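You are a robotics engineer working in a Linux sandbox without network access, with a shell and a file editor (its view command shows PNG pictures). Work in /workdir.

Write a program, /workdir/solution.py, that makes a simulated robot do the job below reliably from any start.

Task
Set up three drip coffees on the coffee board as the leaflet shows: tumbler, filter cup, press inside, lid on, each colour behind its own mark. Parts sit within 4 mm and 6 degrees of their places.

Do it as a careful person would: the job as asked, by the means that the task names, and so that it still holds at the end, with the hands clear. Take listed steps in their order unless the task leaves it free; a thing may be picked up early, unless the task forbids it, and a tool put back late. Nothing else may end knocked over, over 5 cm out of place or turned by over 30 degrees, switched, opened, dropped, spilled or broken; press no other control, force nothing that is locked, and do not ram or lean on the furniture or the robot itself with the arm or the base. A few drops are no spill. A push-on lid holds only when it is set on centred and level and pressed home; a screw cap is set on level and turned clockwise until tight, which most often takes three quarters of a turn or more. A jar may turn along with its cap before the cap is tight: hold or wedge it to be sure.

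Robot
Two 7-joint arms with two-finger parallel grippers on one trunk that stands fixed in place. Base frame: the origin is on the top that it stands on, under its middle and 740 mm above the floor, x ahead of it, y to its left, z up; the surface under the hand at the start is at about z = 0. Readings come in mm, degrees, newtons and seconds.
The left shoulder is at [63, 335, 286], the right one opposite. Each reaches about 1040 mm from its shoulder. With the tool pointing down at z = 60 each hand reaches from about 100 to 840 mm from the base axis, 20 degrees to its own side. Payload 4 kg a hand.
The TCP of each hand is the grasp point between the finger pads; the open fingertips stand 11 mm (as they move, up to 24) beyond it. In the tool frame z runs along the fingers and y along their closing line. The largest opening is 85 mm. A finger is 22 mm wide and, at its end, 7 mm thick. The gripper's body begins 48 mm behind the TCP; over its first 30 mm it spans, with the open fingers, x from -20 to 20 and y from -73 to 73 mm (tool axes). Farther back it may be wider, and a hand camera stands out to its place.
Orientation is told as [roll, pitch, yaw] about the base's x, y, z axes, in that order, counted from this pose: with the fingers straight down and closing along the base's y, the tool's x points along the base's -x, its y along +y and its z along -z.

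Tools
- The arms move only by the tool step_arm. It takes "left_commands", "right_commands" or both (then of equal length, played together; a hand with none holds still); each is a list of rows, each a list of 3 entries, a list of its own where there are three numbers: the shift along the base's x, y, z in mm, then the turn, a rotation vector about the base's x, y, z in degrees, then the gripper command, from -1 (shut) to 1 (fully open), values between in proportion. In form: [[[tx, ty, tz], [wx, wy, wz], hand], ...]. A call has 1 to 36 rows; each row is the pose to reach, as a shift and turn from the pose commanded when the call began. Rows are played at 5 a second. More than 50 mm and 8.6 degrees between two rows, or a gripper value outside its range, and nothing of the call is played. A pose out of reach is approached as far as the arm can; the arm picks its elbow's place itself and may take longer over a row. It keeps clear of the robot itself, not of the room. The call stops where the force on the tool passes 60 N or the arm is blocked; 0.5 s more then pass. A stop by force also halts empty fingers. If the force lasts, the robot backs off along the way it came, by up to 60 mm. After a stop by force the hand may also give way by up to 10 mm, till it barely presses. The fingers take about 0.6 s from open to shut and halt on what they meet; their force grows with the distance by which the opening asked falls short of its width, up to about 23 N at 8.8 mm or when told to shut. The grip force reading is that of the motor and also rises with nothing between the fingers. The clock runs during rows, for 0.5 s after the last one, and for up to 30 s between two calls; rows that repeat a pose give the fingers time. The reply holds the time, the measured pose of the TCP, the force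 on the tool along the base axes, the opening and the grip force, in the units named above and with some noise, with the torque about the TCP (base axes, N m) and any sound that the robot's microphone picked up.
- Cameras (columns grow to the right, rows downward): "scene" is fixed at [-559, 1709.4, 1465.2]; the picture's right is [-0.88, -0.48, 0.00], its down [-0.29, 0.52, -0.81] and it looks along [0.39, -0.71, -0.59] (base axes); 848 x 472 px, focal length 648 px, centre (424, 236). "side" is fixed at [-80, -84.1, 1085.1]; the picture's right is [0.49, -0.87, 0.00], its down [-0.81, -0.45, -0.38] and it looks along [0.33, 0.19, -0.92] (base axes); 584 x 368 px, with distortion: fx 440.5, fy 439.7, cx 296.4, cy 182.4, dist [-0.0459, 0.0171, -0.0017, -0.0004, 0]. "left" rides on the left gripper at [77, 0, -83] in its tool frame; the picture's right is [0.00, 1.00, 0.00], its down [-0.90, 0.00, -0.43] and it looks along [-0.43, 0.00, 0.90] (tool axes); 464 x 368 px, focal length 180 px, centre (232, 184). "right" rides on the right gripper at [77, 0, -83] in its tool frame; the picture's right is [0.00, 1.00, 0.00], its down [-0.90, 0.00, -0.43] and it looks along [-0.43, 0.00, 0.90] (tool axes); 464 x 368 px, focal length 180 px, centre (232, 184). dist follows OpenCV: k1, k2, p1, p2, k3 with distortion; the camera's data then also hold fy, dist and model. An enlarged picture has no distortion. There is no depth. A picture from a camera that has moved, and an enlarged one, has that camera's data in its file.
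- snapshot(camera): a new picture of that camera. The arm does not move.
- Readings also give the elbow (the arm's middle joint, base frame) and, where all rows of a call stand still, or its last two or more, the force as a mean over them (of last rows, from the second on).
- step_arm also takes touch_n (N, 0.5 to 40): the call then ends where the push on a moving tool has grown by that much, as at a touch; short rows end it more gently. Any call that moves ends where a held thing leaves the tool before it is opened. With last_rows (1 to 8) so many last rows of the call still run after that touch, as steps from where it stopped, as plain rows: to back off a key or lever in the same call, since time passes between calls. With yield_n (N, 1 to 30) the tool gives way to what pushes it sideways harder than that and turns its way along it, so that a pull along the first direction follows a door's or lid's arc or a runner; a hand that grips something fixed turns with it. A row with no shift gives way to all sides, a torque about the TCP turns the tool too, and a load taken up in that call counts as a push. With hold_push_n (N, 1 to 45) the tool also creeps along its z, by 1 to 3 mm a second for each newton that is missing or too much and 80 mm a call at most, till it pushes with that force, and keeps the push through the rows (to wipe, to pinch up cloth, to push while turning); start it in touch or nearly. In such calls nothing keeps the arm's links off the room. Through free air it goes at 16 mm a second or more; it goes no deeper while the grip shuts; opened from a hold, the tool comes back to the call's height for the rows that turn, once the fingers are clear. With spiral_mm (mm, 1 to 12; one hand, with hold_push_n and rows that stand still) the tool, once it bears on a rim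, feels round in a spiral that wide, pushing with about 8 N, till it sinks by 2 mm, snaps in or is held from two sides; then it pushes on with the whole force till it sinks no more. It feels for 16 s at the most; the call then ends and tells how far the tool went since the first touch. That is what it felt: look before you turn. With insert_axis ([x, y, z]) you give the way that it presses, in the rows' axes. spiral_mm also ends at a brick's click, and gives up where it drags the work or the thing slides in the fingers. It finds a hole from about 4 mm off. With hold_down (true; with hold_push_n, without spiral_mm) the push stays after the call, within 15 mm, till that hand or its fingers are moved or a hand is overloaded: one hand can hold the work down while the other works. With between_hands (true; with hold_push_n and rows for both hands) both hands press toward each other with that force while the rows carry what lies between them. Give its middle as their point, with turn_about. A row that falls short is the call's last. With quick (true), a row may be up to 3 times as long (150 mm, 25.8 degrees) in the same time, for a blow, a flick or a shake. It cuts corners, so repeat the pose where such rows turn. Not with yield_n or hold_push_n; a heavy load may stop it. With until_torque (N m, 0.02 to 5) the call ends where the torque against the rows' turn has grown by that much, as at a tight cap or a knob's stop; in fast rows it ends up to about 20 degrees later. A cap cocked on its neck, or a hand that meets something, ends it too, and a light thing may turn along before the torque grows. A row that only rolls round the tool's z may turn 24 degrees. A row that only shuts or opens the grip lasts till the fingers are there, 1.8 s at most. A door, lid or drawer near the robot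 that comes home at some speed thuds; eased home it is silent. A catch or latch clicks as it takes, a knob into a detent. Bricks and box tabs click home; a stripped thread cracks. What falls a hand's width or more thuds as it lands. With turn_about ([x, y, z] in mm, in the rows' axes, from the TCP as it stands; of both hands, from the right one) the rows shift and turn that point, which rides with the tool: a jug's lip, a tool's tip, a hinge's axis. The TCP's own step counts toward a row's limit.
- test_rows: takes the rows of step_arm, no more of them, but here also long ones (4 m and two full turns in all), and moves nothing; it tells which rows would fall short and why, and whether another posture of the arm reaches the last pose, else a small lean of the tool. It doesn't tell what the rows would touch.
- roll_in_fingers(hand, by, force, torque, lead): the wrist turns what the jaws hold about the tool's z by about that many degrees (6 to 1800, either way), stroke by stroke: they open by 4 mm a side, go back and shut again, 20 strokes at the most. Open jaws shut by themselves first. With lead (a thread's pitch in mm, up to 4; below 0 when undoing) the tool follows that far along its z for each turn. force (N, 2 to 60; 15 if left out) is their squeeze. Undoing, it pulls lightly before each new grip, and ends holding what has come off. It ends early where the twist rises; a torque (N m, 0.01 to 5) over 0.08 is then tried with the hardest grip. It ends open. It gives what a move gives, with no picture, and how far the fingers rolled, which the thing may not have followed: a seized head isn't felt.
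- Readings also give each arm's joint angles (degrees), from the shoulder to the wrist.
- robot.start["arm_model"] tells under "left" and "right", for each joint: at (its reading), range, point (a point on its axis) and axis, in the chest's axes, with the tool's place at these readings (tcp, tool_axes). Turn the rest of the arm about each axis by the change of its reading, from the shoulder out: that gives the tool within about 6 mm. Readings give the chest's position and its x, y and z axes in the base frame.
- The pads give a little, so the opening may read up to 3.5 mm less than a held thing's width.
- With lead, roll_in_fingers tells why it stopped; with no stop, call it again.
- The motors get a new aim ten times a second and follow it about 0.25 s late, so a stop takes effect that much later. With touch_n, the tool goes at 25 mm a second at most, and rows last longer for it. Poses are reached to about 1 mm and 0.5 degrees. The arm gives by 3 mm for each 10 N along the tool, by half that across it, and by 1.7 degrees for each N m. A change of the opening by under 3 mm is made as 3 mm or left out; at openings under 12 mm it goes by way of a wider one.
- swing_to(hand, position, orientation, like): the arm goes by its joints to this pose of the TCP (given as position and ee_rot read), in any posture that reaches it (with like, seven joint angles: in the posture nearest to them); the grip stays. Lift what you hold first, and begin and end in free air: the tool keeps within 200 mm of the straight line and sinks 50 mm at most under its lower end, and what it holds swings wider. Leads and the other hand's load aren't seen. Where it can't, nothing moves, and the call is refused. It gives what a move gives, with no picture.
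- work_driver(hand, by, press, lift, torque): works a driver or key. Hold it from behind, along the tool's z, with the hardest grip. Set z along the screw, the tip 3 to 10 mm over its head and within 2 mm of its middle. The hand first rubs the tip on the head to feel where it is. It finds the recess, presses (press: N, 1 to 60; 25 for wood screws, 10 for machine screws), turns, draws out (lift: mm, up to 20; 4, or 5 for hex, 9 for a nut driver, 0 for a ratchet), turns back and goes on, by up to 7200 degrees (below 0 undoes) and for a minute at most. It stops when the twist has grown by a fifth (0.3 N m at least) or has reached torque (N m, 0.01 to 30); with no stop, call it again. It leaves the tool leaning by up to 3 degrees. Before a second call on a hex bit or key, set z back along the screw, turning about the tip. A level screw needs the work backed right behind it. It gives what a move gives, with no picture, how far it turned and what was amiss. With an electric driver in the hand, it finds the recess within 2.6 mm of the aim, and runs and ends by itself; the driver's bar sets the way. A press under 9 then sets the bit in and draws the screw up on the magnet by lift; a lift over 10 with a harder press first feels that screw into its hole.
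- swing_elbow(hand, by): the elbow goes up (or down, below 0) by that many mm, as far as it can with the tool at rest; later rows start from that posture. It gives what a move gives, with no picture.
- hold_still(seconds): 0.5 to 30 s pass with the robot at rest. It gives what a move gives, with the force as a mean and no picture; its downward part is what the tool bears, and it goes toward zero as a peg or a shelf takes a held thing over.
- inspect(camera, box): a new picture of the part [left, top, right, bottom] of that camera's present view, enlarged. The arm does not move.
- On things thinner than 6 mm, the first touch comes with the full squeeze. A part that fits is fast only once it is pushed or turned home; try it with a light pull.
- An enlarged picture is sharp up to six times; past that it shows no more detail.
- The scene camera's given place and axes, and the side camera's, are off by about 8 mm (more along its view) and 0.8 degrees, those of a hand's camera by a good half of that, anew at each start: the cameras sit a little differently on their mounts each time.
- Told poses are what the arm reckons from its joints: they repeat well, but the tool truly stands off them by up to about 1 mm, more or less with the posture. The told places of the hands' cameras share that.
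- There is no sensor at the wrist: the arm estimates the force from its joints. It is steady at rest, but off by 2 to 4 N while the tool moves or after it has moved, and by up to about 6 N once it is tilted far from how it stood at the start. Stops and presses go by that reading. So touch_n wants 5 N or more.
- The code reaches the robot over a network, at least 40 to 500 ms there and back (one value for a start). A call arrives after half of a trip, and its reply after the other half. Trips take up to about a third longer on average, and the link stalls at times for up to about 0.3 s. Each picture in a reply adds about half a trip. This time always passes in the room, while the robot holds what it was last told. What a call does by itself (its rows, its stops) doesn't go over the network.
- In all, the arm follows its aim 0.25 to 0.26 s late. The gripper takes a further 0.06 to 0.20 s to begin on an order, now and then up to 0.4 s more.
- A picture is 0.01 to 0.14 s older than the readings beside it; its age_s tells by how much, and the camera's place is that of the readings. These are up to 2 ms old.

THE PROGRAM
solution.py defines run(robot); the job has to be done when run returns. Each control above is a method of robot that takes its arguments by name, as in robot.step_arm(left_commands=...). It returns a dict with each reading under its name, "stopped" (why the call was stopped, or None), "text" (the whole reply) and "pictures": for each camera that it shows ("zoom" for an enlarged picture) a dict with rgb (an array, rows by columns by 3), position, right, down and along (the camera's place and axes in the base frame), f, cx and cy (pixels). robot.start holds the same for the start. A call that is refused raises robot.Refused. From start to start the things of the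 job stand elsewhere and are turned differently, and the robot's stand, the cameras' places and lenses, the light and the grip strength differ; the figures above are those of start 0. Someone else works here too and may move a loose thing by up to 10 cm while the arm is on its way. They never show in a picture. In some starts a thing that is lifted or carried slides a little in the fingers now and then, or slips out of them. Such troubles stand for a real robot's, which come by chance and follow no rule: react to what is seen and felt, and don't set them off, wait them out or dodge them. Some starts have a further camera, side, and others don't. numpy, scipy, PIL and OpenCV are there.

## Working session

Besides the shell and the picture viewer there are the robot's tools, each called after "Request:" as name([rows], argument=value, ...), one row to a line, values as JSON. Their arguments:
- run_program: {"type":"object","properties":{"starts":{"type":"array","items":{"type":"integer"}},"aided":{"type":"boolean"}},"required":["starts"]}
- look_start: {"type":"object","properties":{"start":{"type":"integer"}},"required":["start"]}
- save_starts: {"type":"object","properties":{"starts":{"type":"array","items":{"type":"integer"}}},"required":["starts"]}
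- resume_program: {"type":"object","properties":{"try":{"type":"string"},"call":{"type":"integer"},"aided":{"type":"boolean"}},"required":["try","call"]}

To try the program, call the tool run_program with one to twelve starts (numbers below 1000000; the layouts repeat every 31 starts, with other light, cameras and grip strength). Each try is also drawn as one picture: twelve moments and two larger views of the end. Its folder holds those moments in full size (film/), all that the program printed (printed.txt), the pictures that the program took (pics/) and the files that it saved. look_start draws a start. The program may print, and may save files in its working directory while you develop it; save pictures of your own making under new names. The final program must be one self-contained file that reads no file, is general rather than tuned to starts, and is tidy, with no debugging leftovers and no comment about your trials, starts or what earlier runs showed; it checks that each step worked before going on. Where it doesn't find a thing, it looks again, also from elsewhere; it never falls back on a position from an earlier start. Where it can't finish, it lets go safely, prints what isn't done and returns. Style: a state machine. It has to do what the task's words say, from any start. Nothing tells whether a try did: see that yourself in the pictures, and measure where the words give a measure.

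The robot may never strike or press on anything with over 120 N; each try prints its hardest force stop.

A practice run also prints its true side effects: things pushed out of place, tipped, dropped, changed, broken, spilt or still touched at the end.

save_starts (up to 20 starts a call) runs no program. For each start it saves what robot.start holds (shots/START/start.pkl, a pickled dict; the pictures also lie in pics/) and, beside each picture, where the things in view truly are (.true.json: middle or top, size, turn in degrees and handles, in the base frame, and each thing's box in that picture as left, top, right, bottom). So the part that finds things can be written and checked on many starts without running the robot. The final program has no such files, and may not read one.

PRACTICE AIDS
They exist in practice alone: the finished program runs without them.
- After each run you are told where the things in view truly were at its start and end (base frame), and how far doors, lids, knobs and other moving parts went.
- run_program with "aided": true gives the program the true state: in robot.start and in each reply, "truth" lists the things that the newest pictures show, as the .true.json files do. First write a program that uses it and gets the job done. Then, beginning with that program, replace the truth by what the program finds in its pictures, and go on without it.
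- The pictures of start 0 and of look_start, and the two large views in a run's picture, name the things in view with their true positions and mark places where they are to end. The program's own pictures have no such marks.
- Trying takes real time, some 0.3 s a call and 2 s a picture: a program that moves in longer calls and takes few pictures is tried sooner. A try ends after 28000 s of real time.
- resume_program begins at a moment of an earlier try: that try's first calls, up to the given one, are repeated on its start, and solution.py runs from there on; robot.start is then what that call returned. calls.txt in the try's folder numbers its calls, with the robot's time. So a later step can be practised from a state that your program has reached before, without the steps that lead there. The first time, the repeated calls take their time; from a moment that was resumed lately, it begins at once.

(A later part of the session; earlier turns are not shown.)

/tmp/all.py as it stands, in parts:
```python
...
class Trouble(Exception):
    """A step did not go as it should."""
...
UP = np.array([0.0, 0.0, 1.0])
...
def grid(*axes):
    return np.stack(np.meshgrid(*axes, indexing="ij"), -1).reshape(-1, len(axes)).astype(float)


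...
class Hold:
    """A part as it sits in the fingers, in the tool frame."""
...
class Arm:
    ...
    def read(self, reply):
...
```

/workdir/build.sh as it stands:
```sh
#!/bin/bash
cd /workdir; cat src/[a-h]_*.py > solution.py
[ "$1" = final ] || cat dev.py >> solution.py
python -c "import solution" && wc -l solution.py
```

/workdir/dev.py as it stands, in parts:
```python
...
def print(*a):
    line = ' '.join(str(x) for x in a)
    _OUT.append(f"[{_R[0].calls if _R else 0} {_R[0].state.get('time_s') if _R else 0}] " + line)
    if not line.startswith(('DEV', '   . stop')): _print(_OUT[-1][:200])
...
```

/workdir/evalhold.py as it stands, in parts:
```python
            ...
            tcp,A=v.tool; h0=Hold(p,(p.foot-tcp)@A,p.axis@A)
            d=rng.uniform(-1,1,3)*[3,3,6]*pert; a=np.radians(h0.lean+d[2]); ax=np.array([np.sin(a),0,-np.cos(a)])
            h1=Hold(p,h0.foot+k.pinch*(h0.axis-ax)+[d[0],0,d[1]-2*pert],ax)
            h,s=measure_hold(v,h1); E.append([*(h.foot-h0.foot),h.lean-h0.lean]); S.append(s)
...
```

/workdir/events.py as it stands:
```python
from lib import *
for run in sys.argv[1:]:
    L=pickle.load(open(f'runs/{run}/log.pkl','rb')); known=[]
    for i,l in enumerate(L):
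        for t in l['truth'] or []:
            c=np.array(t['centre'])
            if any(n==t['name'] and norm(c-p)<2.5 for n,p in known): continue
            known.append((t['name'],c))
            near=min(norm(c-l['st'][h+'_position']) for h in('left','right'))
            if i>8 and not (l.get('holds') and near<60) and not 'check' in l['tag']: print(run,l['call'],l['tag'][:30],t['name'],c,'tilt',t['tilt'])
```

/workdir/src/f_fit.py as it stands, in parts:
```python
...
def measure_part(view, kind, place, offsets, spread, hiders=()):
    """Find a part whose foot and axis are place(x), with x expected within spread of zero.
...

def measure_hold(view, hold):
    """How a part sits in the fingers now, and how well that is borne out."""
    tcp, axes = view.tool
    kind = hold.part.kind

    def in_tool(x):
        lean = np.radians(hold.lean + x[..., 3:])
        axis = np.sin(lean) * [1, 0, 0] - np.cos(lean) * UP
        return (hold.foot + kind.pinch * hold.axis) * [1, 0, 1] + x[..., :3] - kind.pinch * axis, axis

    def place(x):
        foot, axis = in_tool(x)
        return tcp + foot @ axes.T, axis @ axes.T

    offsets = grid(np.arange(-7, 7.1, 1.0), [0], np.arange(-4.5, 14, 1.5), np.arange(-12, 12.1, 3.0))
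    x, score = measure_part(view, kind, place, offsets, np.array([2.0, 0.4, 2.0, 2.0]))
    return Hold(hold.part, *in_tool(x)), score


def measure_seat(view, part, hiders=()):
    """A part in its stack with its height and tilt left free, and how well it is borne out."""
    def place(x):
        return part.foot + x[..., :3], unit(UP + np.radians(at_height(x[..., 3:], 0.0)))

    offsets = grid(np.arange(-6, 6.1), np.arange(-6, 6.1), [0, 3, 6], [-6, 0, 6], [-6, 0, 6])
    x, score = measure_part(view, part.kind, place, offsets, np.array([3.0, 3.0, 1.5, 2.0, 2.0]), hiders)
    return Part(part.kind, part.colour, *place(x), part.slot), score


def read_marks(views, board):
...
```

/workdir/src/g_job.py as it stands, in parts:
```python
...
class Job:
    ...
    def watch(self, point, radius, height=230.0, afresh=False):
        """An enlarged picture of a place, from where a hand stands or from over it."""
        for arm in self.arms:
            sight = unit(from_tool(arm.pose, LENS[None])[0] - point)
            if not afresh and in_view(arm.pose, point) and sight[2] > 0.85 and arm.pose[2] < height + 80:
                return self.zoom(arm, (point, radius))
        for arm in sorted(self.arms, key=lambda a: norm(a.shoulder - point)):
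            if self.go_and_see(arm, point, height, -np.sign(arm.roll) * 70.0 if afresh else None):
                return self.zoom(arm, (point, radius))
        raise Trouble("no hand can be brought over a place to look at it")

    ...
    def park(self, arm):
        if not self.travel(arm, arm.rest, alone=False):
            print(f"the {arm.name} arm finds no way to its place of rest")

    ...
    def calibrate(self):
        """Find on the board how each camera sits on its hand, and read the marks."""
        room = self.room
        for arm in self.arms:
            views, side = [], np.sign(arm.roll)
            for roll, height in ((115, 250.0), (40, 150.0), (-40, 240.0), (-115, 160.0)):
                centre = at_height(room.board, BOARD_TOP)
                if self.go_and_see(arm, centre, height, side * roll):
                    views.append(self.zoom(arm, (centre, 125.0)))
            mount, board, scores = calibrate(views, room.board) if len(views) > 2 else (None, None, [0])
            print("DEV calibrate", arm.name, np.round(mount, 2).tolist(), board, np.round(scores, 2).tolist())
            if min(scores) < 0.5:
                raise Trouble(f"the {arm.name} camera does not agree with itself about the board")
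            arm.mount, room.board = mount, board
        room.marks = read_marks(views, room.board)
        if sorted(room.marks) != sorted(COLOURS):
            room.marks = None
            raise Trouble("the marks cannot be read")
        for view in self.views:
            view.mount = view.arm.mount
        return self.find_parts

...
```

```bash
cd /workdir && python - <<'E'
s=open('src/f_fit.py').read()
old=s[s.index("    offsets = grid(np.arange(-7, 7.1, 1.0), [0]"):s.index("def measure_seat")]
new='''    slides = np.arange(-7, 7.1, 1.0), [0], np.arange(-4.5, 14, 1.5)
    x, score = measure_part(view, kind, place, grid(*slides, [0]), np.array([2.0, 0.4, 2.0, 0.05]))
    if score < 0.85:
        turned, better = measure_part(view, kind, place, grid(*slides, np.arange(-15, 15.1, 3.0)),
                                      np.array([2.0, 0.4, 2.0, 3.0]))
        if better > score + 0.15 and abs(turned[3]) > 3:
            x, score = turned, better
    return Hold(hold.part, *in_tool(x)), score


'''
s=s.replace(old,new)
open('src/f_fit.py','w').write(s)
s=open('src/g_job.py').read()
s=s.replace('''            print(f"the {arm.name} arm finds no way to its place of rest")''','''            raise Trouble(f"the {arm.name} arm finds no way to its place of rest")''')
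s=s.replace('''        for arm in self.arms:
            views, side = [], np.sign(arm.roll)
''','''        for arm in self.arms:
            if arm.mount.any() and (room.marks or arm is self.arms[0]):
                continue
            views, side = [], np.sign(arm.roll)
''')
s=s.replace("else (None, None, [0])","else (arm.mount, None, [0])")
open('src/g_job.py','w').write(s)
E
./build.sh; sed -i 's/d=rng.uniform(-1,1,3)\*\[3,3,6\]\*pert/d=rng.uniform(-1,1,3)*[3,3,0]*pert/' evalhold.py; timeout 550 python evalhold.py 010_start1 010_start4 010_start20 010_start13 010_start9 2>&1 | tail -20
```

```text
1567 solution.py
tumbler align 0 15 mean [ 0.  -0.3  0.   0. ] sd [0.4 0.3 0.5 0.1] max [0.9 0.9 1.2 0.2] score [0.55, 0.65]
tumbler align 1 15 mean [ 0.1 -0.2 -0.1  0. ] sd [0.3 0.3 0.4 0.1] max [0.9 0.9 0.8 0.2] score [0.55, 0.64]
tumbler set_down 0 15 mean [ 0.1 -0.2 -0.1  0. ] sd [0.3 0.3 0.2 0.1] max [0.5 0.7 0.7 0.2] score [0.68, 0.9]
tumbler set_down 1 15 mean [ 0.1 -0.2 -0.1  0. ] sd [0.3 0.3 0.2 0.1] max [0.5 0.7 0.7 0.2] score [0.68, 0.9]
cup align 0 15 mean [-0.1 -0.   0.2 -0. ] sd [0.3 0.6 0.3 0.1] max [0.7 1.2 1.1 0.2] score [0.73, 0.97]
cup align 1 15 mean [-0.1 -0.   0.2 -0. ] sd [0.3 0.6 0.3 0.1] max [0.7 1.2 1.1 0.2] score [0.7, 0.97]
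cup set_down 0 15 mean [-0.  -0.   0.1 -0. ] sd [0.3 0.6 0.3 0.1] max [0.8 1.2 1.2 0.2] score [0.88, 0.98]
cup set_down 1 15 mean [ 0. -0. -0. -0.] sd [0.3 0.5 0.7 0.1] max [0.8 1.2 2.3 0.2] score [0.48, 0.98]
press align 0 14 mean [-0.3 -0.1  0.1  0. ] sd [0.4 0.4 0.5 0. ] max [0.8 0.9 0.9 0. ] score [0.76, 0.92]
press align 1 14 mean [-0.3 -0.1  0.   0. ] sd [0.4 0.4 0.5 0. ] max [0.8 0.9 1.  0. ] score [0.76, 0.92]
press set_down 0 14 mean [-0.  -0.2 -0.2  0. ] sd [0.7 0.4 0.9 0. ] max [2.3 0.8 3.  0. ] score [0.66, 0.85]
press set_down 1 14 mean [ 0.2 -0.2 -0.5  0. ] sd [1.1 0.4 1.2 0. ] max [3.2 0.8 3.7 0. ] score [0.67, 0.85]
lid align 0 15 mean [ 0.  -0.1 -0.2 -0. ] sd [0.8 0.5 1.  0. ] max [1.8 1.1 2.4 0. ] score [0.79, 0.92]
lid align 1 15 mean [-0.2 -0.1  0.  -0. ] sd [0.7 0.5 0.8 0. ] max [1.8 1.1 2.4 0. ] score [0.82, 0.94]
lid set_down 0 17 mean [ 0.2 -0.1 -0.5  0.6] sd [1.1 0.5 1.2 1.6] max [2.4 1.  3.1 5.6] score [0.66, 0.84]
lid set_down 1 17 mean [ 0.2 -0.1 -0.5  0.3] sd [1.1 0.5 1.2 1.3] max [2.3 1.  2.9 5.6] score [0.68, 0.86]
```

View /workdir/v/a.png

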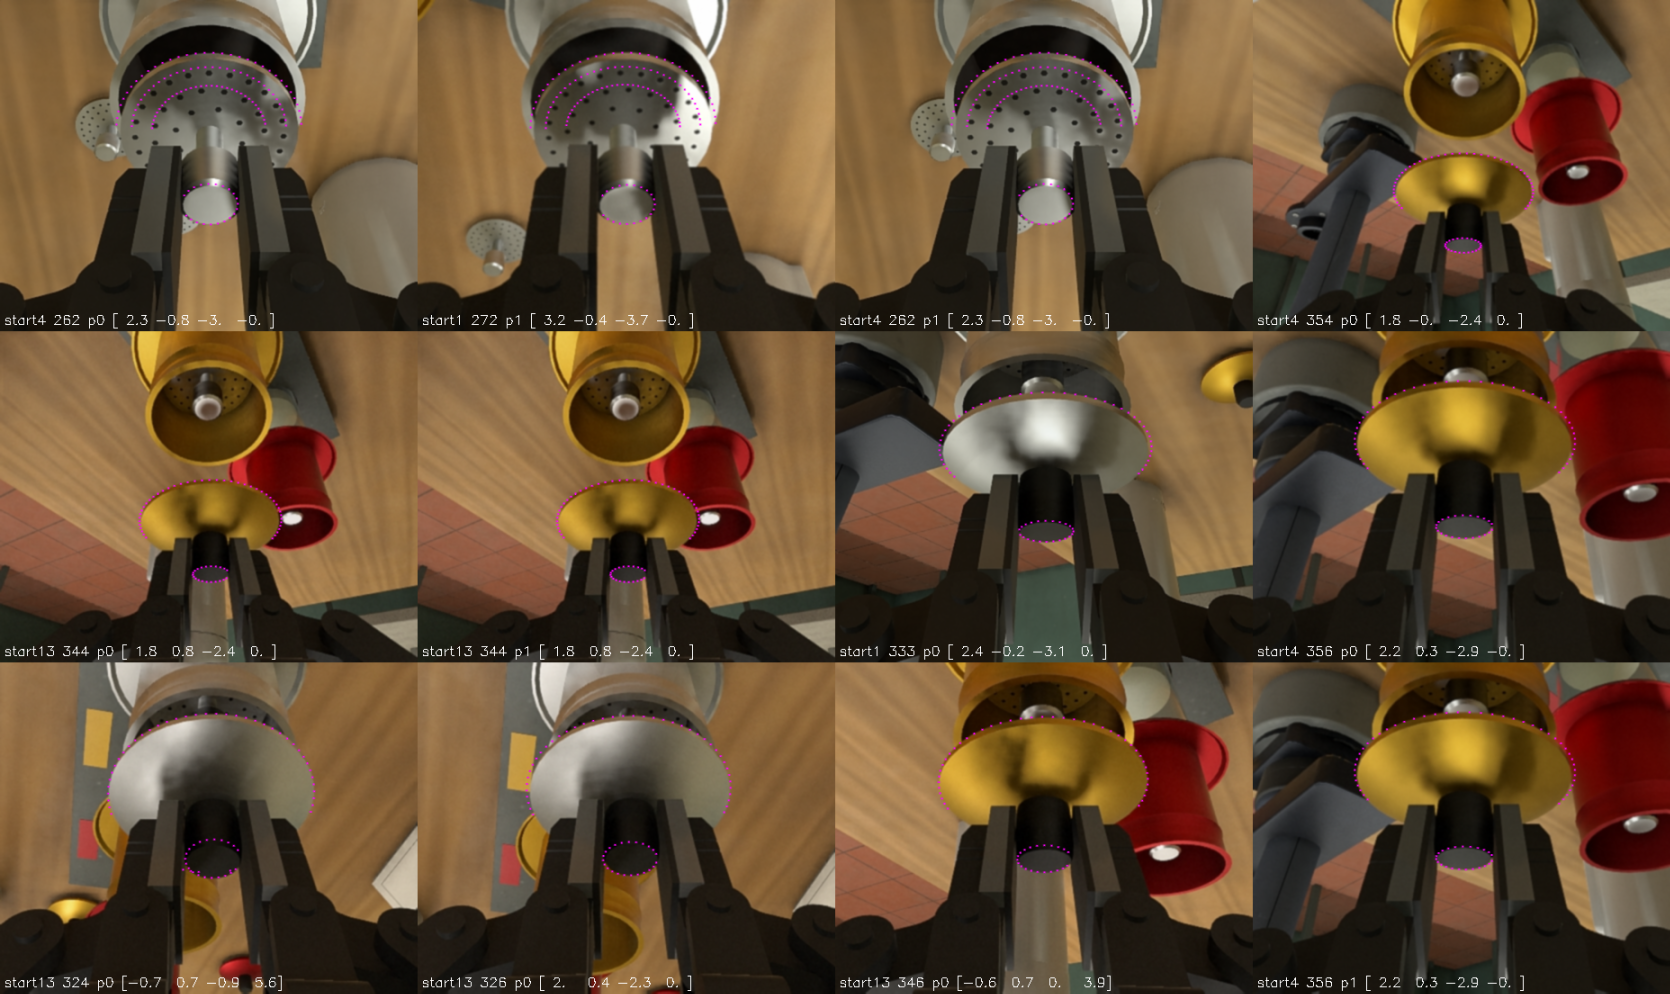

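```bash
cd /workdir && python - <<'E'
s=open('src/f_fit.py').read()
old=s[s.index("def measure_hold"):s.index("def measure_seat")]
new='''def measure_hold(view, hold):
    """How a part sits in the fingers now, and how well that is borne out.

    It is taken to have slid along its axis, unless a free shift and turn fit clearly better.
    """
    tcp, axes = view.tool
    kind = hold.part.kind
    ways = np.array([np.cross(hold.axis, [0, 1, 0]), [0, 1, 0], -hold.axis])

    def in_tool(x):
        lean = np.radians(hold.lean + x[..., 3:])
        axis = np.sin(lean) * [1, 0, 0] - np.cos(lean) * UP
        return (hold.foot + kind.pinch * hold.axis) * [1, 0, 1] + x[..., :3] @ ways - kind.pinch * axis, axis

    def place(x):
        foot, axis = in_tool(x)
        return tcp + foot @ axes.T, axis @ axes.T

    slides = np.arange(-6, 14.1, 1.0)
    x, score = measure_part(view, kind, place, grid([0], [0], slides, [0]), np.array([0.2, 0.4, 2.0, 0.05]))
    if score < 0.7:
        offsets = grid(np.arange(-7, 7.1, 1.0), [0], slides[::2], np.arange(-15, 15.1, 3.0))
        free, better = measure_part(view, kind, place, offsets, np.array([2.0, 0.4, 2.0, 2.0]))
        if better > score + 0.22:
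            x, score = free, better
    return Hold(hold.part, *in_tool(x)), score


'''
s=s.replace(old,new)
open('src/f_fit.py','w').write(s)
s=open('evalhold.py').read()
s=s.replace("h1=Hold(p,h0.foot+k.pinch*(h0.axis-ax)+[d[0],0,d[1]-2*pert],ax)","h1=Hold(p,h0.foot+ax*(d[1]+3*pert)+[d[0]*float(os.environ.get('X',.2)),0,0],ax)")
open('evalhold.py','w').write(s)
E
./build.sh; (X=1.6 timeout 550 python evalhold.py 010_start1 010_start4 010_start20 > e2.txt 2>&1 &) ; timeout 550 python evalhold.py 010_start1 010_start4 010_start20 010_start13 010_start9 2>&1 | tail -20; sleep 20; grep " 1 " e2.txt
```

```text
1571 solution.py
tumbler align 0 15 mean [-0.  -0.3  0.1  0. ] sd [0.2 0.3 0.3 0.1] max [0.4 0.9 0.8 0.2] score [0.56, 0.66]
tumbler align 1 15 mean [ 0.  -0.3  0.1  0. ] sd [0.3 0.3 0.5 0.1] max [0.7 0.9 1.  0.2] score [0.55, 0.65]
tumbler set_down 0 15 mean [ 0.  -0.2 -0.   0. ] sd [0.2 0.3 0.2 0.1] max [0.4 0.7 0.5 0.2] score [0.68, 0.89]
tumbler set_down 1 15 mean [ 0.1 -0.2 -0.1  0. ] sd [0.2 0.3 0.3 0.1] max [0.5 0.7 0.7 0.2] score [0.68, 0.9]
cup align 0 15 mean [-0.1 -0.   0.2 -0. ] sd [0.3 0.6 0.3 0.1] max [0.7 1.2 1.1 0.2] score [0.71, 0.97]
cup align 1 15 mean [-0.  -0.   0.2 -0. ] sd [0.3 0.6 0.3 0.1] max [0.7 1.2 1.1 0.2] score [0.71, 0.97]
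cup set_down 0 15 mean [-0.  -0.   0.1 -0. ] sd [0.3 0.6 0.3 0.1] max [0.7 1.2 1.1 0.2] score [0.86, 0.98]
cup set_down 1 15 mean [-0.  -0.   0.1 -0. ] sd [0.3 0.6 0.3 0.1] max [0.7 1.2 1.1 0.2] score [0.86, 0.98]
press align 0 14 mean [-0.2 -0.1 -0.   0. ] sd [0.3 0.4 0.4 0. ] max [0.7 0.9 0.9 0. ] score [0.76, 0.92]
press align 1 14 mean [-0.2 -0.1 -0.1  0. ] sd [0.3 0.4 0.5 0. ] max [0.6 0.8 1.1 0. ] score [0.76, 0.92]
press set_down 0 14 mean [-0.2 -0.2 -0.   0. ] sd [0.3 0.4 0.3 0. ] max [0.7 0.8 0.7 0. ] score [0.61, 0.84]
press set_down 1 14 mean [-0.2 -0.2 -0.   0. ] sd [0.3 0.4 0.3 0. ] max [0.6 0.8 0.7 0. ] score [0.61, 0.84]
lid align 0 15 mean [-0.2 -0.1  0.1 -0. ] sd [0.2 0.5 0.3 0. ] max [0.5 1.1 0.7 0. ] score [0.88, 0.94]
lid align 1 15 mean [-0.3 -0.1  0.2 -0. ] sd [0.3 0.5 0.2 0. ] max [0.7 1.  0.6 0. ] score [0.88, 0.95]
lid set_down 0 17 mean [-0.4 -0.1  0.2 -0. ] sd [0.2 0.6 0.2 0. ] max [0.7 1.  0.6 0. ] score [0.81, 0.91]
lid set_down 1 17 mean [-0.3 -0.1  0.1 -0. ] sd [0.3 0.6 0.3 0. ] max [0.8 1.  0.6 0. ] score [0.81, 0.9]
tumbler align 1 9 mean [ 0.5 -0.3 -0.5  0. ] sd [1.6 0.4 2.  0.2] max [4.4 0.8 5.1 0.4] score [0.36, 0.64]
tumbler set_down 1 10 mean [ 0.3 -0.2 -0.4  0. ] sd [0.8 0.3 1.  0.2] max [2.5 0.7 3.4 0.4] score [0.48, 0.91]
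cup align 1 9 mean [-0.1 -0.1  0.2 -0.2] sd [0.4 0.2 0.2 0.1] max [0.9 0.4 0.5 0.4] score [0.63, 0.96]
cup set_down 1 9 mean [ 0.1 -0.1  0.  -0.2] sd [0.2 0.2 0.2 0.1] max [0.5 0.3 0.4 0.3] score [0.89, 0.98]
press align 1 9 mean [-0.3 -0.3 -0.4  1.1] sd [0.3 0.3 0.8 1. ] max [0.9 0.8 1.4 2.7] score [0.83, 0.93]
press set_down 1 9 mean [ 0.5 -0.4 -0.7 -0.1] sd [1.2 0.3 1.5 0.2] max [2.3 0.8 2.9 0.7] score [0.63, 0.81]
lid align 1 9 mean [-0.1 -0.1  0.   0.1] sd [0.9 0.2 1.2 1. ] max [2.2 0.4 2.8 2.6] score [0.75, 0.89]
lid set_down 1 9 mean [ 0.1 -0.1 -0.3  0.3] sd [0.8 0.2 1.1 1.6] max [1.2 0.4 2.  4.6] score [0.66, 0.83]
```

Request:
run_program(starts=[22,3,5,6,7,8,10,11,12,14,15,16], aided=true)

```text
start 22: the program ran to its end; ended at 651 s after 361 calls; force stops 0; side effects: none; picture: runs/011_start22/film.png
truly, at the start (base frame, mm): coffee board middle [342.0, -252.0, 11.0], turned 61.0 degrees; milk tumbler middle [333.0, -16.0, 39.0], turned -24.0 degrees; filter cup middle [699.0, -384.0, 33.0], turned 20.0 degrees; filter press middle [140.0, -98.0, 15.0], turned -30.0 degrees; filter lid middle [682.0, -558.0, 15.0], turned -13.0 degrees; milk tumbler middle [257.0, 148.0, 39.0], turned -47.0 degrees; filter cup middle [830.0, -469.0, 33.0], turned 143.0 degrees; filter press middle [201.0, -29.0, 15.0], turned -14.0 degrees; filter lid middle [440.0, -399.0, 15.0], turned -73.0 degrees; milk tumbler middle [134.0, 201.0, 39.0], turned 27.0 degrees; filter cup middle [574.0, -271.0, 33.0], turned -58.0 degrees; filter press middle [144.0, 58.0, 15.0], turned -44.0 degrees; filter lid middle [534.0, -493.0, 15.0], turned -29.0 degrees; leaflet middle [610.0, -55.0, 133.0], turned -42.0 degrees
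truly, at the end (base frame, mm): coffee board middle [342.0, -252.0, 11.0], turned 61.0 degrees; milk tumbler middle [386.0, -156.0, 51.0], turned -99.0 degrees; filter cup middle [283.0, -341.0, 117.0], turned -41.0 degrees; filter press middle [385.0, -156.0, 127.0], turned -90.0 degrees; filter lid middle [283.0, -342.0, 159.0], turned 2.0 degrees; milk tumbler middle [335.0, -248.0, 51.0], turned -122.0 degrees; filter cup middle [334.0, -249.0, 117.0], turned 99.0 degrees; filter press middle [334.0, -249.0, 127.0], turned -74.0 degrees; filter lid middle [334.0, -249.0, 159.0], turned -43.0 degrees; milk tumbler middle [283.0, -341.0, 51.0], turned 132.0 degrees; filter cup middle [385.0, -156.0, 117.0], turned -133.0 degrees; filter press middle [283.0, -342.0, 127.0], turned -135.0 degrees; filter lid middle [386.0, -156.0, 159.0], turned 16.0 degrees
[361 651.3] dev: calls 361 pictures 90 robot time 651.3 cpu 49

start 3: the program ran to its end; ended at 710 s after 375 calls; force stops 0; side effects: none; picture: runs/011_start3/film.png
truly, at the start (base frame, mm): coffee board middle [257.0, -9.0, 11.0], turned -10.0 degrees; milk tumbler middle [259.0, 177.0, 39.0], turned -80.0 degrees; filter cup middle [440.0, -317.0, 33.0], turned -76.0 degrees; filter press middle [147.0, 257.0, 15.0], turned -109.0 degrees; filter lid middle [155.0, -265.0, 15.0], turned -116.0 degrees; milk tumbler middle [391.0, 310.0, 39.0], turned -98.0 degrees; filter cup middle [363.0, -467.0, 33.0], turned -90.0 degrees; filter press middle [186.0, 399.0, 15.0], turned -63.0 degrees; filter lid middle [230.0, -153.0, 15.0], turned -121.0 degrees; milk tumbler middle [411.0, 449.0, 39.0], turned -114.0 degrees; filter cup middle [366.0, -176.0, 33.0], turned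 6.0 degrees; filter press middle [233.0, 312.0, 15.0], turned -57.0 degrees; filter lid middle [329.0, -290.0, 15.0], turned -126.0 degrees; leaflet middle [597.0, 57.0, 133.0], turned -100.0 degrees
truly, at the end (base frame, mm): coffee board middle [257.0, -9.0, 11.0], turned -10.0 degrees; milk tumbler middle [363.0, -19.0, 51.0], turned 161.0 degrees; filter cup middle [156.0, 18.0, 117.0], turned 1.0 degrees; filter press middle [157.0, 18.0, 127.0], turned -124.0 degrees; filter lid middle [157.0, 18.0, 159.0], turned -85.0 degrees; milk tumbler middle [259.0, -1.0, 51.0], turned 106.0 degrees; filter cup middle [259.0, 0.0, 117.0], turned 71.0 degrees; filter press middle [363.0, -19.0, 127.0], turned 176.0 degrees; filter lid middle [260.0, 0.0, 159.0], turned -121.0 degrees; milk tumbler middle [156.0, 17.0, 51.0], turned 96.0 degrees; filter cup middle [364.0, -19.0, 117.0], turned 111.0 degrees; filter press middle [258.0, 0.0, 127.0], turned -72.0 degrees; filter lid middle [364.0, -19.0, 159.0], turned -81.0 degrees
[375 710.0] dev: calls 375 pictures 93 robot time 710.0 cpu 51

start 5: the program ran to its end; ended at 644 s after 368 calls; force stops 0; side effects: none; picture: runs/011_start5/film.png
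truly, at the start (base frame, mm): coffee board middle [223.0, 164.0, 11.0], turned 168.0 degrees; milk tumbler middle [454.0, 341.0, 39.0], turned -73.0 degrees; filter cup middle [386.0, -225.0, 33.0], turned -84.0 degrees; filter press middle [303.0, 356.0, 15.0], turned -74.0 degrees; filter lid middle [140.0, -199.0, 15.0], turned -105.0 degrees; milk tumbler middle [477.0, 445.0, 39.0], turned -81.0 degrees; filter cup middle [420.0, -344.0, 33.0], turned -96.0 degrees; filter press middle [245.0, 447.0, 15.0], turned -27.0 degrees; filter lid middle [153.0, -78.0, 15.0], turned -15.0 degrees; milk tumbler middle [358.0, 576.0, 39.0], turned -54.0 degrees; filter cup middle [431.0, -25.0, 33.0], turned -68.0 degrees; filter press middle [196.0, 571.0, 15.0], turned -105.0 degrees; filter lid middle [271.0, -86.0, 15.0], turned -81.0 degrees; leaflet middle [600.0, 63.0, 133.0], turned -91.0 degrees
truly, at the end (base frame, mm): coffee board middle [223.0, 164.0, 11.0], turned 168.0 degrees; milk tumbler middle [118.0, 179.0, 51.0], turned -148.0 degrees; filter cup middle [323.0, 133.0, 117.0], turned -39.0 degrees; filter press middle [116.0, 178.0, 127.0], turned -150.0 degrees; filter lid middle [324.0, 134.0, 159.0], turned -165.0 degrees; milk tumbler middle [220.0, 156.0, 51.0], turned -157.0 degrees; filter cup middle [221.0, 157.0, 117.0], turned -66.0 degrees; filter press middle [221.0, 157.0, 127.0], turned -116.0 degrees; filter lid middle [221.0, 158.0, 159.0], turned -45.0 degrees; milk tumbler middle [324.0, 133.0, 51.0], turned -145.0 degrees; filter cup middle [117.0, 179.0, 117.0], turned -68.0 degrees; filter press middle [323.0, 133.0, 127.0], turned 118.0 degrees; filter lid middle [117.0, 179.0, 159.0], turned -21.0 degrees
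[368 643.9] dev: calls 368 pictures 89 robot time 643.9 cpu 49

start 6: the program ran to its end; ended at 735 s after 387 calls; force stops 0; side effects: none; picture: runs/011_start6/film.png
truly, at the start (base frame, mm): coffee board middle [233.0, -23.0, 11.0], turned -140.0 degrees; milk tumbler middle [364.0, 212.0, 39.0], turned -126.0 degrees; filter cup middle [408.0, -370.0, 33.0], turned -75.0 degrees; filter press middle [199.0, 186.0, 15.0], turned -96.0 degrees; filter lid middle [170.0, -453.0, 15.0], turned -75.0 degrees; milk tumbler middle [374.0, 314.0, 39.0], turned -93.0 degrees; filter cup middle [411.0, -512.0, 33.0], turned -91.0 degrees; filter press middle [226.0, 296.0, 15.0], turned -104.0 degrees; filter lid middle [180.0, -239.0, 15.0], turned -98.0 degrees; milk tumbler middle [499.0, 324.0, 39.0], turned 1.0 degrees; filter cup middle [359.0, -262.0, 33.0], turned -94.0 degrees; filter press middle [213.0, 448.0, 15.0], turned -66.0 degrees; filter lid middle [189.0, -359.0, 15.0], turned -124.0 degrees; leaflet middle [580.0, -23.0, 133.0], turned -90.0 degrees
truly, at the end (base frame, mm): coffee board middle [233.0, -23.0, 11.0], turned -140.0 degrees; milk tumbler middle [158.0, -97.0, 51.0], turned -111.0 degrees; filter cup middle [318.0, 39.0, 117.0], turned -30.0 degrees; filter press middle [238.0, -29.0, 127.0], turned -97.0 degrees; filter lid middle [318.0, 39.0, 159.0], turned 45.0 degrees; milk tumbler middle [317.0, 38.0, 51.0], turned -138.0 degrees; filter cup middle [239.0, -29.0, 117.0], turned -1.0 degrees; filter press middle [318.0, 39.0, 127.0], turned -134.0 degrees; filter lid middle [238.0, -28.0, 159.0], turned -83.0 degrees; milk tumbler middle [238.0, -29.0, 51.0], turned 2.0 degrees; filter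 cup middle [157.0, -96.0, 117.0], turned -79.0 degrees; filter press middle [157.0, -96.0, 127.0], turned 129.0 degrees; filter lid middle [157.0, -95.0, 159.0], turned -19.0 degrees
[387 735.0] dev: calls 387 pictures 93 robot time 735.0 cpu 49

start 7: the program ran to its end; ended at 750 s after 381 calls; force stops 0; side effects: none; picture: runs/011_start7/film.png
truly, at the start (base frame, mm): coffee board middle [275.0, 27.0, 11.0], turned -152.0 degrees; milk tumbler middle [345.0, 208.0, 39.0], turned -87.0 degrees; filter cup middle [422.0, -324.0, 33.0], turned -84.0 degrees; filter press middle [171.0, 204.0, 15.0], turned -75.0 degrees; filter lid middle [186.0, -384.0, 15.0], turned -103.0 degrees; milk tumbler middle [353.0, 346.0, 39.0], turned -101.0 degrees; filter cup middle [407.0, -454.0, 33.0], turned -81.0 degrees; filter press middle [262.0, 279.0, 15.0], turned -94.0 degrees; filter lid middle [233.0, -169.0, 15.0], turned -79.0 degrees; milk tumbler middle [408.0, 482.0, 39.0], turned -88.0 degrees; filter cup middle [380.0, -168.0, 33.0], turned -95.0 degrees; filter press middle [334.0, 433.0, 15.0], turned -82.0 degrees; filter lid middle [332.0, -315.0, 15.0], turned -91.0 degrees; leaflet middle [623.0, 66.0, 133.0], turned -89.0 degrees
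truly, at the end (base frame, mm): coffee board middle [275.0, 27.0, 11.0], turned -152.0 degrees; milk tumbler middle [186.0, -29.0, 51.0], turned -72.0 degrees; filter cup middle [371.0, 68.0, 117.0], turned -24.0 degrees; filter press middle [371.0, 68.0, 127.0], turned -119.0 degrees; filter lid middle [372.0, 69.0, 159.0], turned 31.0 degrees; milk tumbler middle [279.0, 19.0, 51.0], turned -116.0 degrees; filter cup middle [280.0, 20.0, 117.0], turned 9.0 degrees; filter press middle [280.0, 21.0, 127.0], turned -124.0 degrees; filter lid middle [282.0, 20.0, 159.0], turned -64.0 degrees; milk tumbler middle [372.0, 68.0, 51.0], turned -177.0 degrees; filter cup middle [187.0, -29.0, 117.0], turned -65.0 degrees; filter press middle [187.0, -29.0, 127.0], turned -155.0 degrees; filter lid middle [188.0, -28.0, 159.0], turned -17.0 degrees
[234 462.3] the press is not where it was
[381 749.9] dev: calls 381 pictures 93 robot time 749.9 cpu 51

start 8: the program ran to its end; ended at 762 s after 385 calls; force stops 0; side effects: none; picture: runs/011_start8/film.png
truly, at the start (base frame, mm): coffee board middle [283.0, 108.0, 11.0], turned 12.0 degrees; milk tumbler middle [420.0, 259.0, 39.0], turned -122.0 degrees; filter cup middle [450.0, -217.0, 33.0], turned -92.0 degrees; filter press middle [150.0, 255.0, 15.0], turned -89.0 degrees; filter lid middle [144.0, -201.0, 15.0], turned -87.0 degrees; milk tumbler middle [480.0, 442.0, 39.0], turned -95.0 degrees; filter cup middle [266.0, -392.0, 33.0], turned -60.0 degrees; filter press middle [293.0, 362.0, 15.0], turned -58.0 degrees; filter lid middle [160.0, -56.0, 15.0], turned 60.0 degrees; milk tumbler middle [383.0, 549.0, 39.0], turned -60.0 degrees; filter cup middle [361.0, -111.0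, 33.0], turned -87.0 degrees; filter press middle [223.0, 558.0, 15.0], turned -103.0 degrees; filter lid middle [321.0, -209.0, 15.0], turned -65.0 degrees; leaflet middle [630.0, 116.0, 133.0], turned -86.0 degrees
truly, at the end (base frame, mm): coffee board middle [283.0, 108.0, 11.0], turned 12.0 degrees; milk tumbler middle [384.0, 137.0, 51.0], turned 133.0 degrees; filter cup middle [178.0, 95.0, 117.0], turned -31.0 degrees; filter press middle [282.0, 118.0, 127.0], turned -117.0 degrees; filter lid middle [178.0, 96.0, 159.0], turned -117.0 degrees; milk tumbler middle [281.0, 117.0, 51.0], turned 135.0 degrees; filter cup middle [282.0, 117.0, 117.0], turned 106.0 degrees; filter press middle [384.0, 137.0, 127.0], turned -88.0 degrees; filter lid middle [282.0, 118.0, 159.0], turned 60.0 degrees; milk tumbler middle [178.0, 94.0, 51.0], turned 146.0 degrees; filter cup middle [384.0, 138.0, 117.0], turned 36.0 degrees; filter lid middle [384.0, 138.0, 159.0], turned -35.0 degrees
[237 470.8] the red cup bears 3.3 mm too high
[385 761.4] dev: calls 385 pictures 89 robot time 761.4 cpu 49

start 10: the program ran to its end; ended at 690 s after 411 calls; force stops 0; side effects: none; picture: runs/011_start10/film.png
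truly, at the start (base frame, mm): coffee board middle [275.0, 147.0, 11.0], turned -79.0 degrees; milk tumbler middle [435.0, 373.0, 39.0], turned -54.0 degrees; filter cup middle [374.0, -204.0, 33.0], turned -96.0 degrees; filter press middle [284.0, 385.0, 15.0], turned -86.0 degrees; filter lid middle [199.0, -335.0, 15.0], turned -116.0 degrees; milk tumbler middle [444.0, 475.0, 39.0], turned -89.0 degrees; filter cup middle [401.0, -356.0, 33.0], turned -79.0 degrees; filter press middle [186.0, 463.0, 15.0], turned -76.0 degrees; filter lid middle [113.0, -96.0, 15.0], turned 38.0 degrees; milk tumbler middle [353.0, 531.0, 39.0], turned 120.0 degrees; filter cup middle [452.0, -32.0, 33.0], turned -71.0 degrees; filter press middle [222.0, 595.0, 15.0], turned -129.0 degrees; filter lid middle [145.0, -201.0, 15.0], turned -25.0 degrees; leaflet middle [637.0, 60.0, 133.0], turned -91.0 degrees
truly, at the end (base frame, mm): coffee board middle [275.0, 147.0, 11.0], turned -79.0 degrees; milk tumbler middle [302.0, 45.0, 51.0], turned 87.0 degrees; filter cup middle [262.0, 253.0, 117.0], turned -46.0 degrees; filter press middle [282.0, 150.0, 127.0], turned -145.0 degrees; filter lid middle [263.0, 254.0, 159.0], turned -131.0 degrees; milk tumbler middle [282.0, 149.0, 51.0], turned -74.0 degrees; filter cup middle [282.0, 150.0, 117.0], turned -15.0 degrees; filter press middle [303.0, 46.0, 127.0], turned 134.0 degrees; filter lid middle [282.0, 151.0, 159.0], turned 8.0 degrees; milk tumbler middle [262.0, 252.0, 51.0], turned 80.0 degrees; filter cup middle [303.0, 46.0, 117.0], turned -56.0 degrees; filter press middle [263.0, 254.0, 127.0], turned 126.0 degrees; filter lid middle [302.0, 46.0, 159.0], turned -40.0 degrees
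[158 261.3] carry: the tumbler left the fingers
[172 283.4] the tumbler is not where it was
[411 690.1] dev: calls 411 pictures 102 robot time 690.1 cpu 55

start 11: the program ran to its end; ended at 822 s after 404 calls; force stops 0; side effects: none; picture: runs/011_start11/film.png
truly, at the start (base frame, mm): coffee board middle [177.0, 163.0, 11.0], turned 178.0 degrees; milk tumbler middle [370.0, 418.0, 39.0], turned -35.0 degrees; filter cup middle [372.0, -121.0, 33.0], turned -94.0 degrees; filter press middle [174.0, 396.0, 15.0], turned -63.0 degrees; filter lid middle [182.0, -88.0, 15.0], turned -89.0 degrees; milk tumbler middle [363.0, 546.0, 39.0], turned 68.0 degrees; filter cup middle [417.0, -242.0, 33.0], turned -75.0 degrees; filter press middle [146.0, 585.0, 15.0], turned -57.0 degrees; filter lid middle [190.0, 21.0, 15.0], turned -100.0 degrees; milk tumbler middle [310.0, 707.0, 39.0], turned -113.0 degrees; filter cup middle [376.0, 9.0, 33.0], turned -99.0 degrees; filter press middle [259.0, 551.0, 15.0], turned -61.0 degrees; filter lid middle [261.0, -123.0, 15.0], turned -88.0 degrees; leaflet middle [568.0, 223.0, 133.0], turned -98.0 degrees
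truly, at the end (base frame, mm): coffee board middle [177.0, 163.0, 11.0], turned 178.0 degrees; milk tumbler middle [72.0, 160.0, 51.0], turned -91.0 degrees; filter cup middle [282.0, 152.0, 117.0], turned -79.0 degrees; filter press middle [71.0, 159.0, 127.0], turned 162.0 degrees; filter lid middle [283.0, 152.0, 159.0], turned -104.0 degrees; milk tumbler middle [177.0, 155.0, 51.0], turned 14.0 degrees; filter cup middle [177.0, 156.0, 117.0], turned -44.0 degrees; filter press middle [282.0, 153.0, 127.0], turned 153.0 degrees; filter lid middle [177.0, 156.0, 159.0], turned -69.0 degrees; milk tumbler middle [282.0, 151.0, 51.0], turned 130.0 degrees; filter cup middle [71.0, 160.0, 117.0], turned -84.0 degrees; filter press middle [178.0, 155.0, 127.0], turned 179.0 degrees; filter lid middle [72.0, 160.0, 159.0], turned -132.0 degrees
[404 822.1] dev: calls 404 pictures 94 robot time 822.1 cpu 51

start 12: the program ran to its end; ended at 667 s after 404 calls; force stops 0; side effects: none; picture: runs/011_start12/film.png
truly, at the start (base frame, mm): coffee board middle [288.0, 160.0, 11.0], turned 161.0 degrees; milk tumbler middle [360.0, 316.0, 39.0], turned -78.0 degrees; filter cup middle [366.0, -276.0, 33.0], turned -90.0 degrees; filter press middle [173.0, 334.0, 15.0], turned -170.0 degrees; filter lid middle [213.0, -384.0, 15.0], turned -86.0 degrees; milk tumbler middle [352.0, 404.0, 39.0], turned -76.0 degrees; filter cup middle [471.0, -278.0, 33.0], turned -91.0 degrees; filter press middle [265.0, 340.0, 15.0], turned -81.0 degrees; filter lid middle [275.0, -151.0, 15.0], turned -90.0 degrees; milk tumbler middle [479.0, 450.0, 39.0], turned -66.0 degrees; filter cup middle [401.0, -75.0, 33.0], turned -114.0 degrees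; filter press middle [155.0, 464.0, 15.0], turned -116.0 degrees; filter lid middle [169.0, -222.0, 15.0], turned -62.0 degrees; leaflet middle [595.0, 11.0, 133.0], turned -92.0 degrees
truly, at the end (base frame, mm): coffee board middle [288.0, 160.0, 11.0], turned 161.0 degrees; milk tumbler middle [186.0, 186.0, 51.0], turned -123.0 degrees; filter cup middle [385.0, 120.0, 117.0], turned -60.0 degrees; filter press middle [187.0, 188.0, 127.0], turned 146.0 degrees; filter lid middle [384.0, 120.0, 159.0], turned 49.0 degrees; milk tumbler middle [385.0, 119.0, 51.0], turned -121.0 degrees; filter cup middle [286.0, 153.0, 117.0], turned -75.0 degrees; filter press middle [384.0, 120.0, 127.0], turned -111.0 degrees; filter lid middle [286.0, 153.0, 159.0], turned -60.0 degrees; milk tumbler middle [285.0, 152.0, 51.0], turned -111.0 degrees; filter cup middle [186.0, 187.0, 117.0], turned -113.0 degrees; filter press middle [286.0, 153.0, 127.0], turned 94.0 degrees; filter lid middle [187.0, 188.0, 159.0], turned -92.0 degrees
[404 667.1] dev: calls 404 pictures 98 robot time 667.1 cpu 58

start 14: the program ran to its end; ended at 669 s after 367 calls; force stops 0; side effects: none; picture: runs/011_start14/film.png
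truly, at the start (base frame, mm): coffee board middle [256.0, 5.0, 11.0], turned 18.0 degrees; milk tumbler middle [274.0, 189.0, 39.0], turned -115.0 degrees; filter cup middle [508.0, -270.0, 33.0], turned -92.0 degrees; filter press middle [157.0, 259.0, 15.0], turned -83.0 degrees; filter lid middle [155.0, -414.0, 15.0], turned -73.0 degrees; milk tumbler middle [375.0, 323.0, 39.0], turned -104.0 degrees; filter cup middle [374.0, -316.0, 33.0], turned -102.0 degrees; filter press middle [203.0, 358.0, 15.0], turned -116.0 degrees; filter lid middle [162.0, -211.0, 15.0], turned -61.0 degrees; milk tumbler middle [484.0, 377.0, 39.0], turned -92.0 degrees; filter cup middle [395.0, -185.0, 33.0], turned -90.0 degrees; filter press middle [200.0, 495.0, 15.0], turned -108.0 degrees; filter lid middle [159.0, -320.0, 15.0], turned -95.0 degrees; leaflet middle [593.0, 15.0, 133.0], turned -83.0 degrees
truly, at the end (base frame, mm): coffee board middle [256.0, 5.0, 11.0], turned 18.0 degrees; milk tumbler middle [354.0, 45.0, 51.0], turned 155.0 degrees; filter cup middle [154.0, -18.0, 117.0], turned -16.0 degrees; filter press middle [353.0, 45.0, 127.0], turned -114.0 degrees; filter lid middle [155.0, -17.0, 159.0], turned 76.0 degrees; milk tumbler middle [154.0, -19.0, 51.0], turned 105.0 degrees; filter cup middle [255.0, 12.0, 117.0], turned 50.0 degrees; filter press middle [255.0, 11.0, 127.0], turned -144.0 degrees; filter lid middle [256.0, 12.0, 159.0], turned -46.0 degrees; milk tumbler middle [254.0, 12.0, 51.0], turned 147.0 degrees; filter cup middle [354.0, 45.0, 117.0], turned 30.0 degrees; filter press middle [154.0, -18.0, 127.0], turned 103.0 degrees; filter lid middle [354.0, 46.0, 159.0], turned 10.0 degrees
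[367 668.8] dev: calls 367 pictures 88 robot time 668.8 cpu 51

start 15: the program ran to its end; ended at 640 s after 375 calls; force stops 0; side effects: none; picture: runs/011_start15/film.png
truly, at the start (base frame, mm): coffee board middle [246.0, -3.0, 11.0], turned 165.0 degrees; milk tumbler middle [446.0, 149.0, 39.0], turned -82.0 degrees; filter cup middle [441.0, -371.0, 33.0], turned -99.0 degrees; filter press middle [285.0, 210.0, 15.0], turned 17.0 degrees; filter lid middle [222.0, -455.0, 15.0], turned -107.0 degrees; milk tumbler middle [381.0, 272.0, 39.0], turned -36.0 degrees; filter cup middle [381.0, -524.0, 33.0], turned -102.0 degrees; filter press middle [147.0, 267.0, 15.0], turned -170.0 degrees; filter lid middle [188.0, -160.0, 15.0], turned -55.0 degrees; milk tumbler middle [481.0, 290.0, 39.0], turned -118.0 degrees; filter cup middle [389.0, -226.0, 33.0], turned -131.0 degrees; filter press middle [221.0, 382.0, 15.0], turned -98.0 degrees; filter lid middle [266.0, -273.0, 15.0], turned -50.0 degrees; leaflet middle [605.0, -30.0, 133.0], turned -92.0 degrees
truly, at the end (base frame, mm): coffee board middle [246.0, -3.0, 11.0], turned 165.0 degrees; milk tumbler middle [243.0, -11.0, 51.0], turned -112.0 degrees; filter cup middle [346.0, -36.0, 117.0], turned -39.0 degrees; filter press middle [143.0, 17.0, 127.0], turned -28.0 degrees; filter lid middle [346.0, -35.0, 159.0], turned -2.0 degrees; milk tumbler middle [142.0, 16.0, 51.0], turned -175.0 degrees; filter cup middle [243.0, -9.0, 117.0], turned -42.0 degrees; filter press middle [346.0, -35.0, 127.0], turned 145.0 degrees; filter lid middle [243.0, -9.0, 159.0], turned -54.0 degrees; milk tumbler middle [345.0, -37.0, 51.0], turned -163.0 degrees;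 filter cup middle [142.0, 17.0, 117.0], turned -41.0 degrees; filter press middle [243.0, -10.0, 127.0], turned -134.0 degrees; filter lid middle [142.0, 16.0, 159.0], turned 10.0 degrees
[115 190.4] the tumbler is not where it was
[375 640.2] dev: calls 375 pictures 92 robot time 640.2 cpu 52

start 16: the program ran to its end; ended at 876 s after 517 calls; force stops 0; side effects: none; picture: runs/011_start16/film.png
truly, at the start (base frame, mm): coffee board middle [243.0, 19.0, 11.0], turned -170.0 degrees; milk tumbler middle [384.0, 181.0, 39.0], turned -52.0 degrees; filter cup middle [442.0, -304.0, 33.0], turned -105.0 degrees; filter press middle [289.0, 253.0, 15.0], turned -89.0 degrees; filter lid middle [158.0, -323.0, 15.0], turned 93.0 degrees; milk tumbler middle [381.0, 305.0, 39.0], turned -119.0 degrees; filter cup middle [349.0, -453.0, 33.0], turned -93.0 degrees; filter press middle [167.0, 265.0, 15.0], turned -90.0 degrees; filter lid middle [202.0, -158.0, 15.0], turned -89.0 degrees; milk tumbler middle [373.0, 458.0, 39.0], turned -123.0 degrees; filter cup middle [424.0, -171.0, 33.0], turned -83.0 degrees; filter press middle [289.0, 430.0, 15.0], turned -111.0 degrees; filter lid middle [288.0, -337.0, 15.0], turned -62.0 degrees; leaflet middle [586.0, 127.0, 133.0], turned -85.0 degrees
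truly, at the end (base frame, mm): coffee board middle [243.0, 19.0, 11.0], turned -170.0 degrees; milk tumbler middle [141.0, -8.0, 51.0], turned -157.0 degrees; filter cup middle [349.0, 30.0, 117.0], turned -60.0 degrees; filter press middle [142.0, -7.0, 127.0], turned -115.0 degrees; filter lid middle [349.0, 30.0, 159.0], turned 62.0 degrees; milk tumbler middle [245.0, 10.0, 51.0], turned -119.0 degrees; filter cup middle [245.0, 11.0, 117.0], turned -4.0 degrees; filter press middle [349.0, 31.0, 127.0], turned -115.0 degrees; filter lid middle [244.0, 10.0, 159.0], turned -89.0 degrees; milk tumbler middle [348.0, 30.0, 51.0], turned 147.0 degrees; filter cup middle [142.0, -7.0, 117.0], turned -53.0 degrees; filter press middle [245.0, 11.0, 127.0], turned 149.0 degrees; filter lid middle [142.0, -7.0, 159.0], turned 13.0 degrees
[258 441.1] take: the press left the fingers
[310 528.5] carry: the press left the fingers
[355 599.5] the press is not where it was
[517 876.1] dev: calls 517 pictures 126 robot time 876.1 cpu 86
```

```bash
cd /workdir && python events.py 011_start10 011_start16 011_start7 011_start15 011_start8; grep -h "left the tool" runs/011*/dev.txt | cut -c1-260; sed -n '/^\[2[45]/,/^\[37/p' runs/011_start16/dev.txt | cut -c1-200 | head -50
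```

```text
011_start10 164 snapshot<search<run<run<run milk tumbler [435. 212.  39.] tilt 0
011_start10 172 zoom<approach<run<run<run milk tumbler [484. 242.  39.] tilt 0
011_start16 96 zoom<watch<find_parts<run<run leaflet [593. 127. 133.] tilt 0
011_start16 315 snapshot<search<run<run<run filter press [391. 284.  15.] tilt 0
011_start16 355 zoom<approach<run<run<run filter press [251. 196.  15.] tilt 0
011_start16 360 snapshot<search<run<run<run filter press [240. 179.  15.] tilt 0
011_start7 234 zoom<approach<run<run<run filter press [302. 353.  15.] tilt 0
011_start15 115 zoom<approach<run<run<run milk tumbler [416. 319.  39.] tilt 0
011_start15 119 snapshot<search<run<run<run milk tumbler [436. 348.  39.] tilt 0
[158 261.3]    . stop 158 261.3 stopped in row 10 (left hand): the held thing left the tool; the commanded pose is now the measured one [411.1, 172.6, 115.4] [146.3, -565.4, 359.9] []
[258 441.1]    . stop 258 441.1 stopped in row 6 (right hand): the held thing left the tool; the commanded pose is now the measured one [185.2, 545.9, 359.8] [169.1, 266.7, 73.2] []
[310 528.5]    . stop 310 528.5 stopped in row 11 (left hand): the held thing left the tool; the commanded pose is now the measured one [375.2, 224.2, 224.7] [144.8, -564.9, 359.3] ['heard: thud']
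[243 417.2] DEV hold red cup [-0.3 -0.4 -0.7] -0.0 0.82
[243 417.2] DEV under tumbler [-0.5 -1.3  0. ] [-0.5 -1.3  0. ] 1.0
[245 420.0] DEV hold red cup [-0.3 -0.   1.1] -0.2 0.98
[247 424.6]    . stop 247 424.6 stopped in row 10 (right hand): the force on the tool changed by as much as was asked; the commanded pose now  [185.3, 545.9, 359.8] [141.8, -6.4, 135.5] []
[247 424.6] DEV down red cup [-0.2 -0.8 -0.5] [0.3 1.5 2. ] [-0.5  0.   0.8] True
[250 428.4] DEV seat red cup [-0.1  0.2 -0.9] 0.3 0.98
[256 437.8] DEV take press right [166.5 265.4   0. ] [-0.4 -0.2  0. ] 1.0 [0.2 0.4 0.6]
[258 441.1]    . stop 258 441.1 stopped in row 6 (right hand): the held thing left the tool; the commanded pose is now the measured one [185.2, 545.9, 359.8] [169.1, 266.7, 73.2] []
[258 441.1] take: the press left the fingers
[275 471.0] DEV blob [165. 265.  12.] ('press', array([165. , 266.3,   0. ]))
[285 487.7] DEV blob [530. 320.  12.] None
[292 498.4] DEV blob [580. 335.  12.] None
[298 509.0] DEV blob [625. 345.  12.] None
[305 519.5] DEV take press left [287.9 430.3   0. ] [-0.5  0.1  0. ] 1.0 [-0.1 -0.2  0.2]
[310 528.5]    . stop 310 528.5 stopped in row 11 (left hand): the held thing left the tool; the commanded pose is now the measured one [375.2, 224.2, 224.7] [144.8, -564.9, 359.3] ['heard: thud']
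[310 528.5] carry: the press left the fingers
[319 540.1] DEV blob [390. 285.  12.] ('press', array([390.3, 285. ,   0. ]))
[327 553.3] DEV blob [505. 315.  12.] None
[331 560.6] DEV blob [560. 345.  12.] None
[339 572.2] DEV blob [600. 360.  12.] None
[344 580.9] DEV blob [645. 380.  12.] None
[350 591.6] DEV blob [700. 405.  12.] None
[355 599.5] the press is not where it was
[367 616.3] DEV blob [240. 180.  12.] ('press', array([239.1, 179.1,   0. ]))
[376 631.9] DEV blob [605. 330.  12.] None
```

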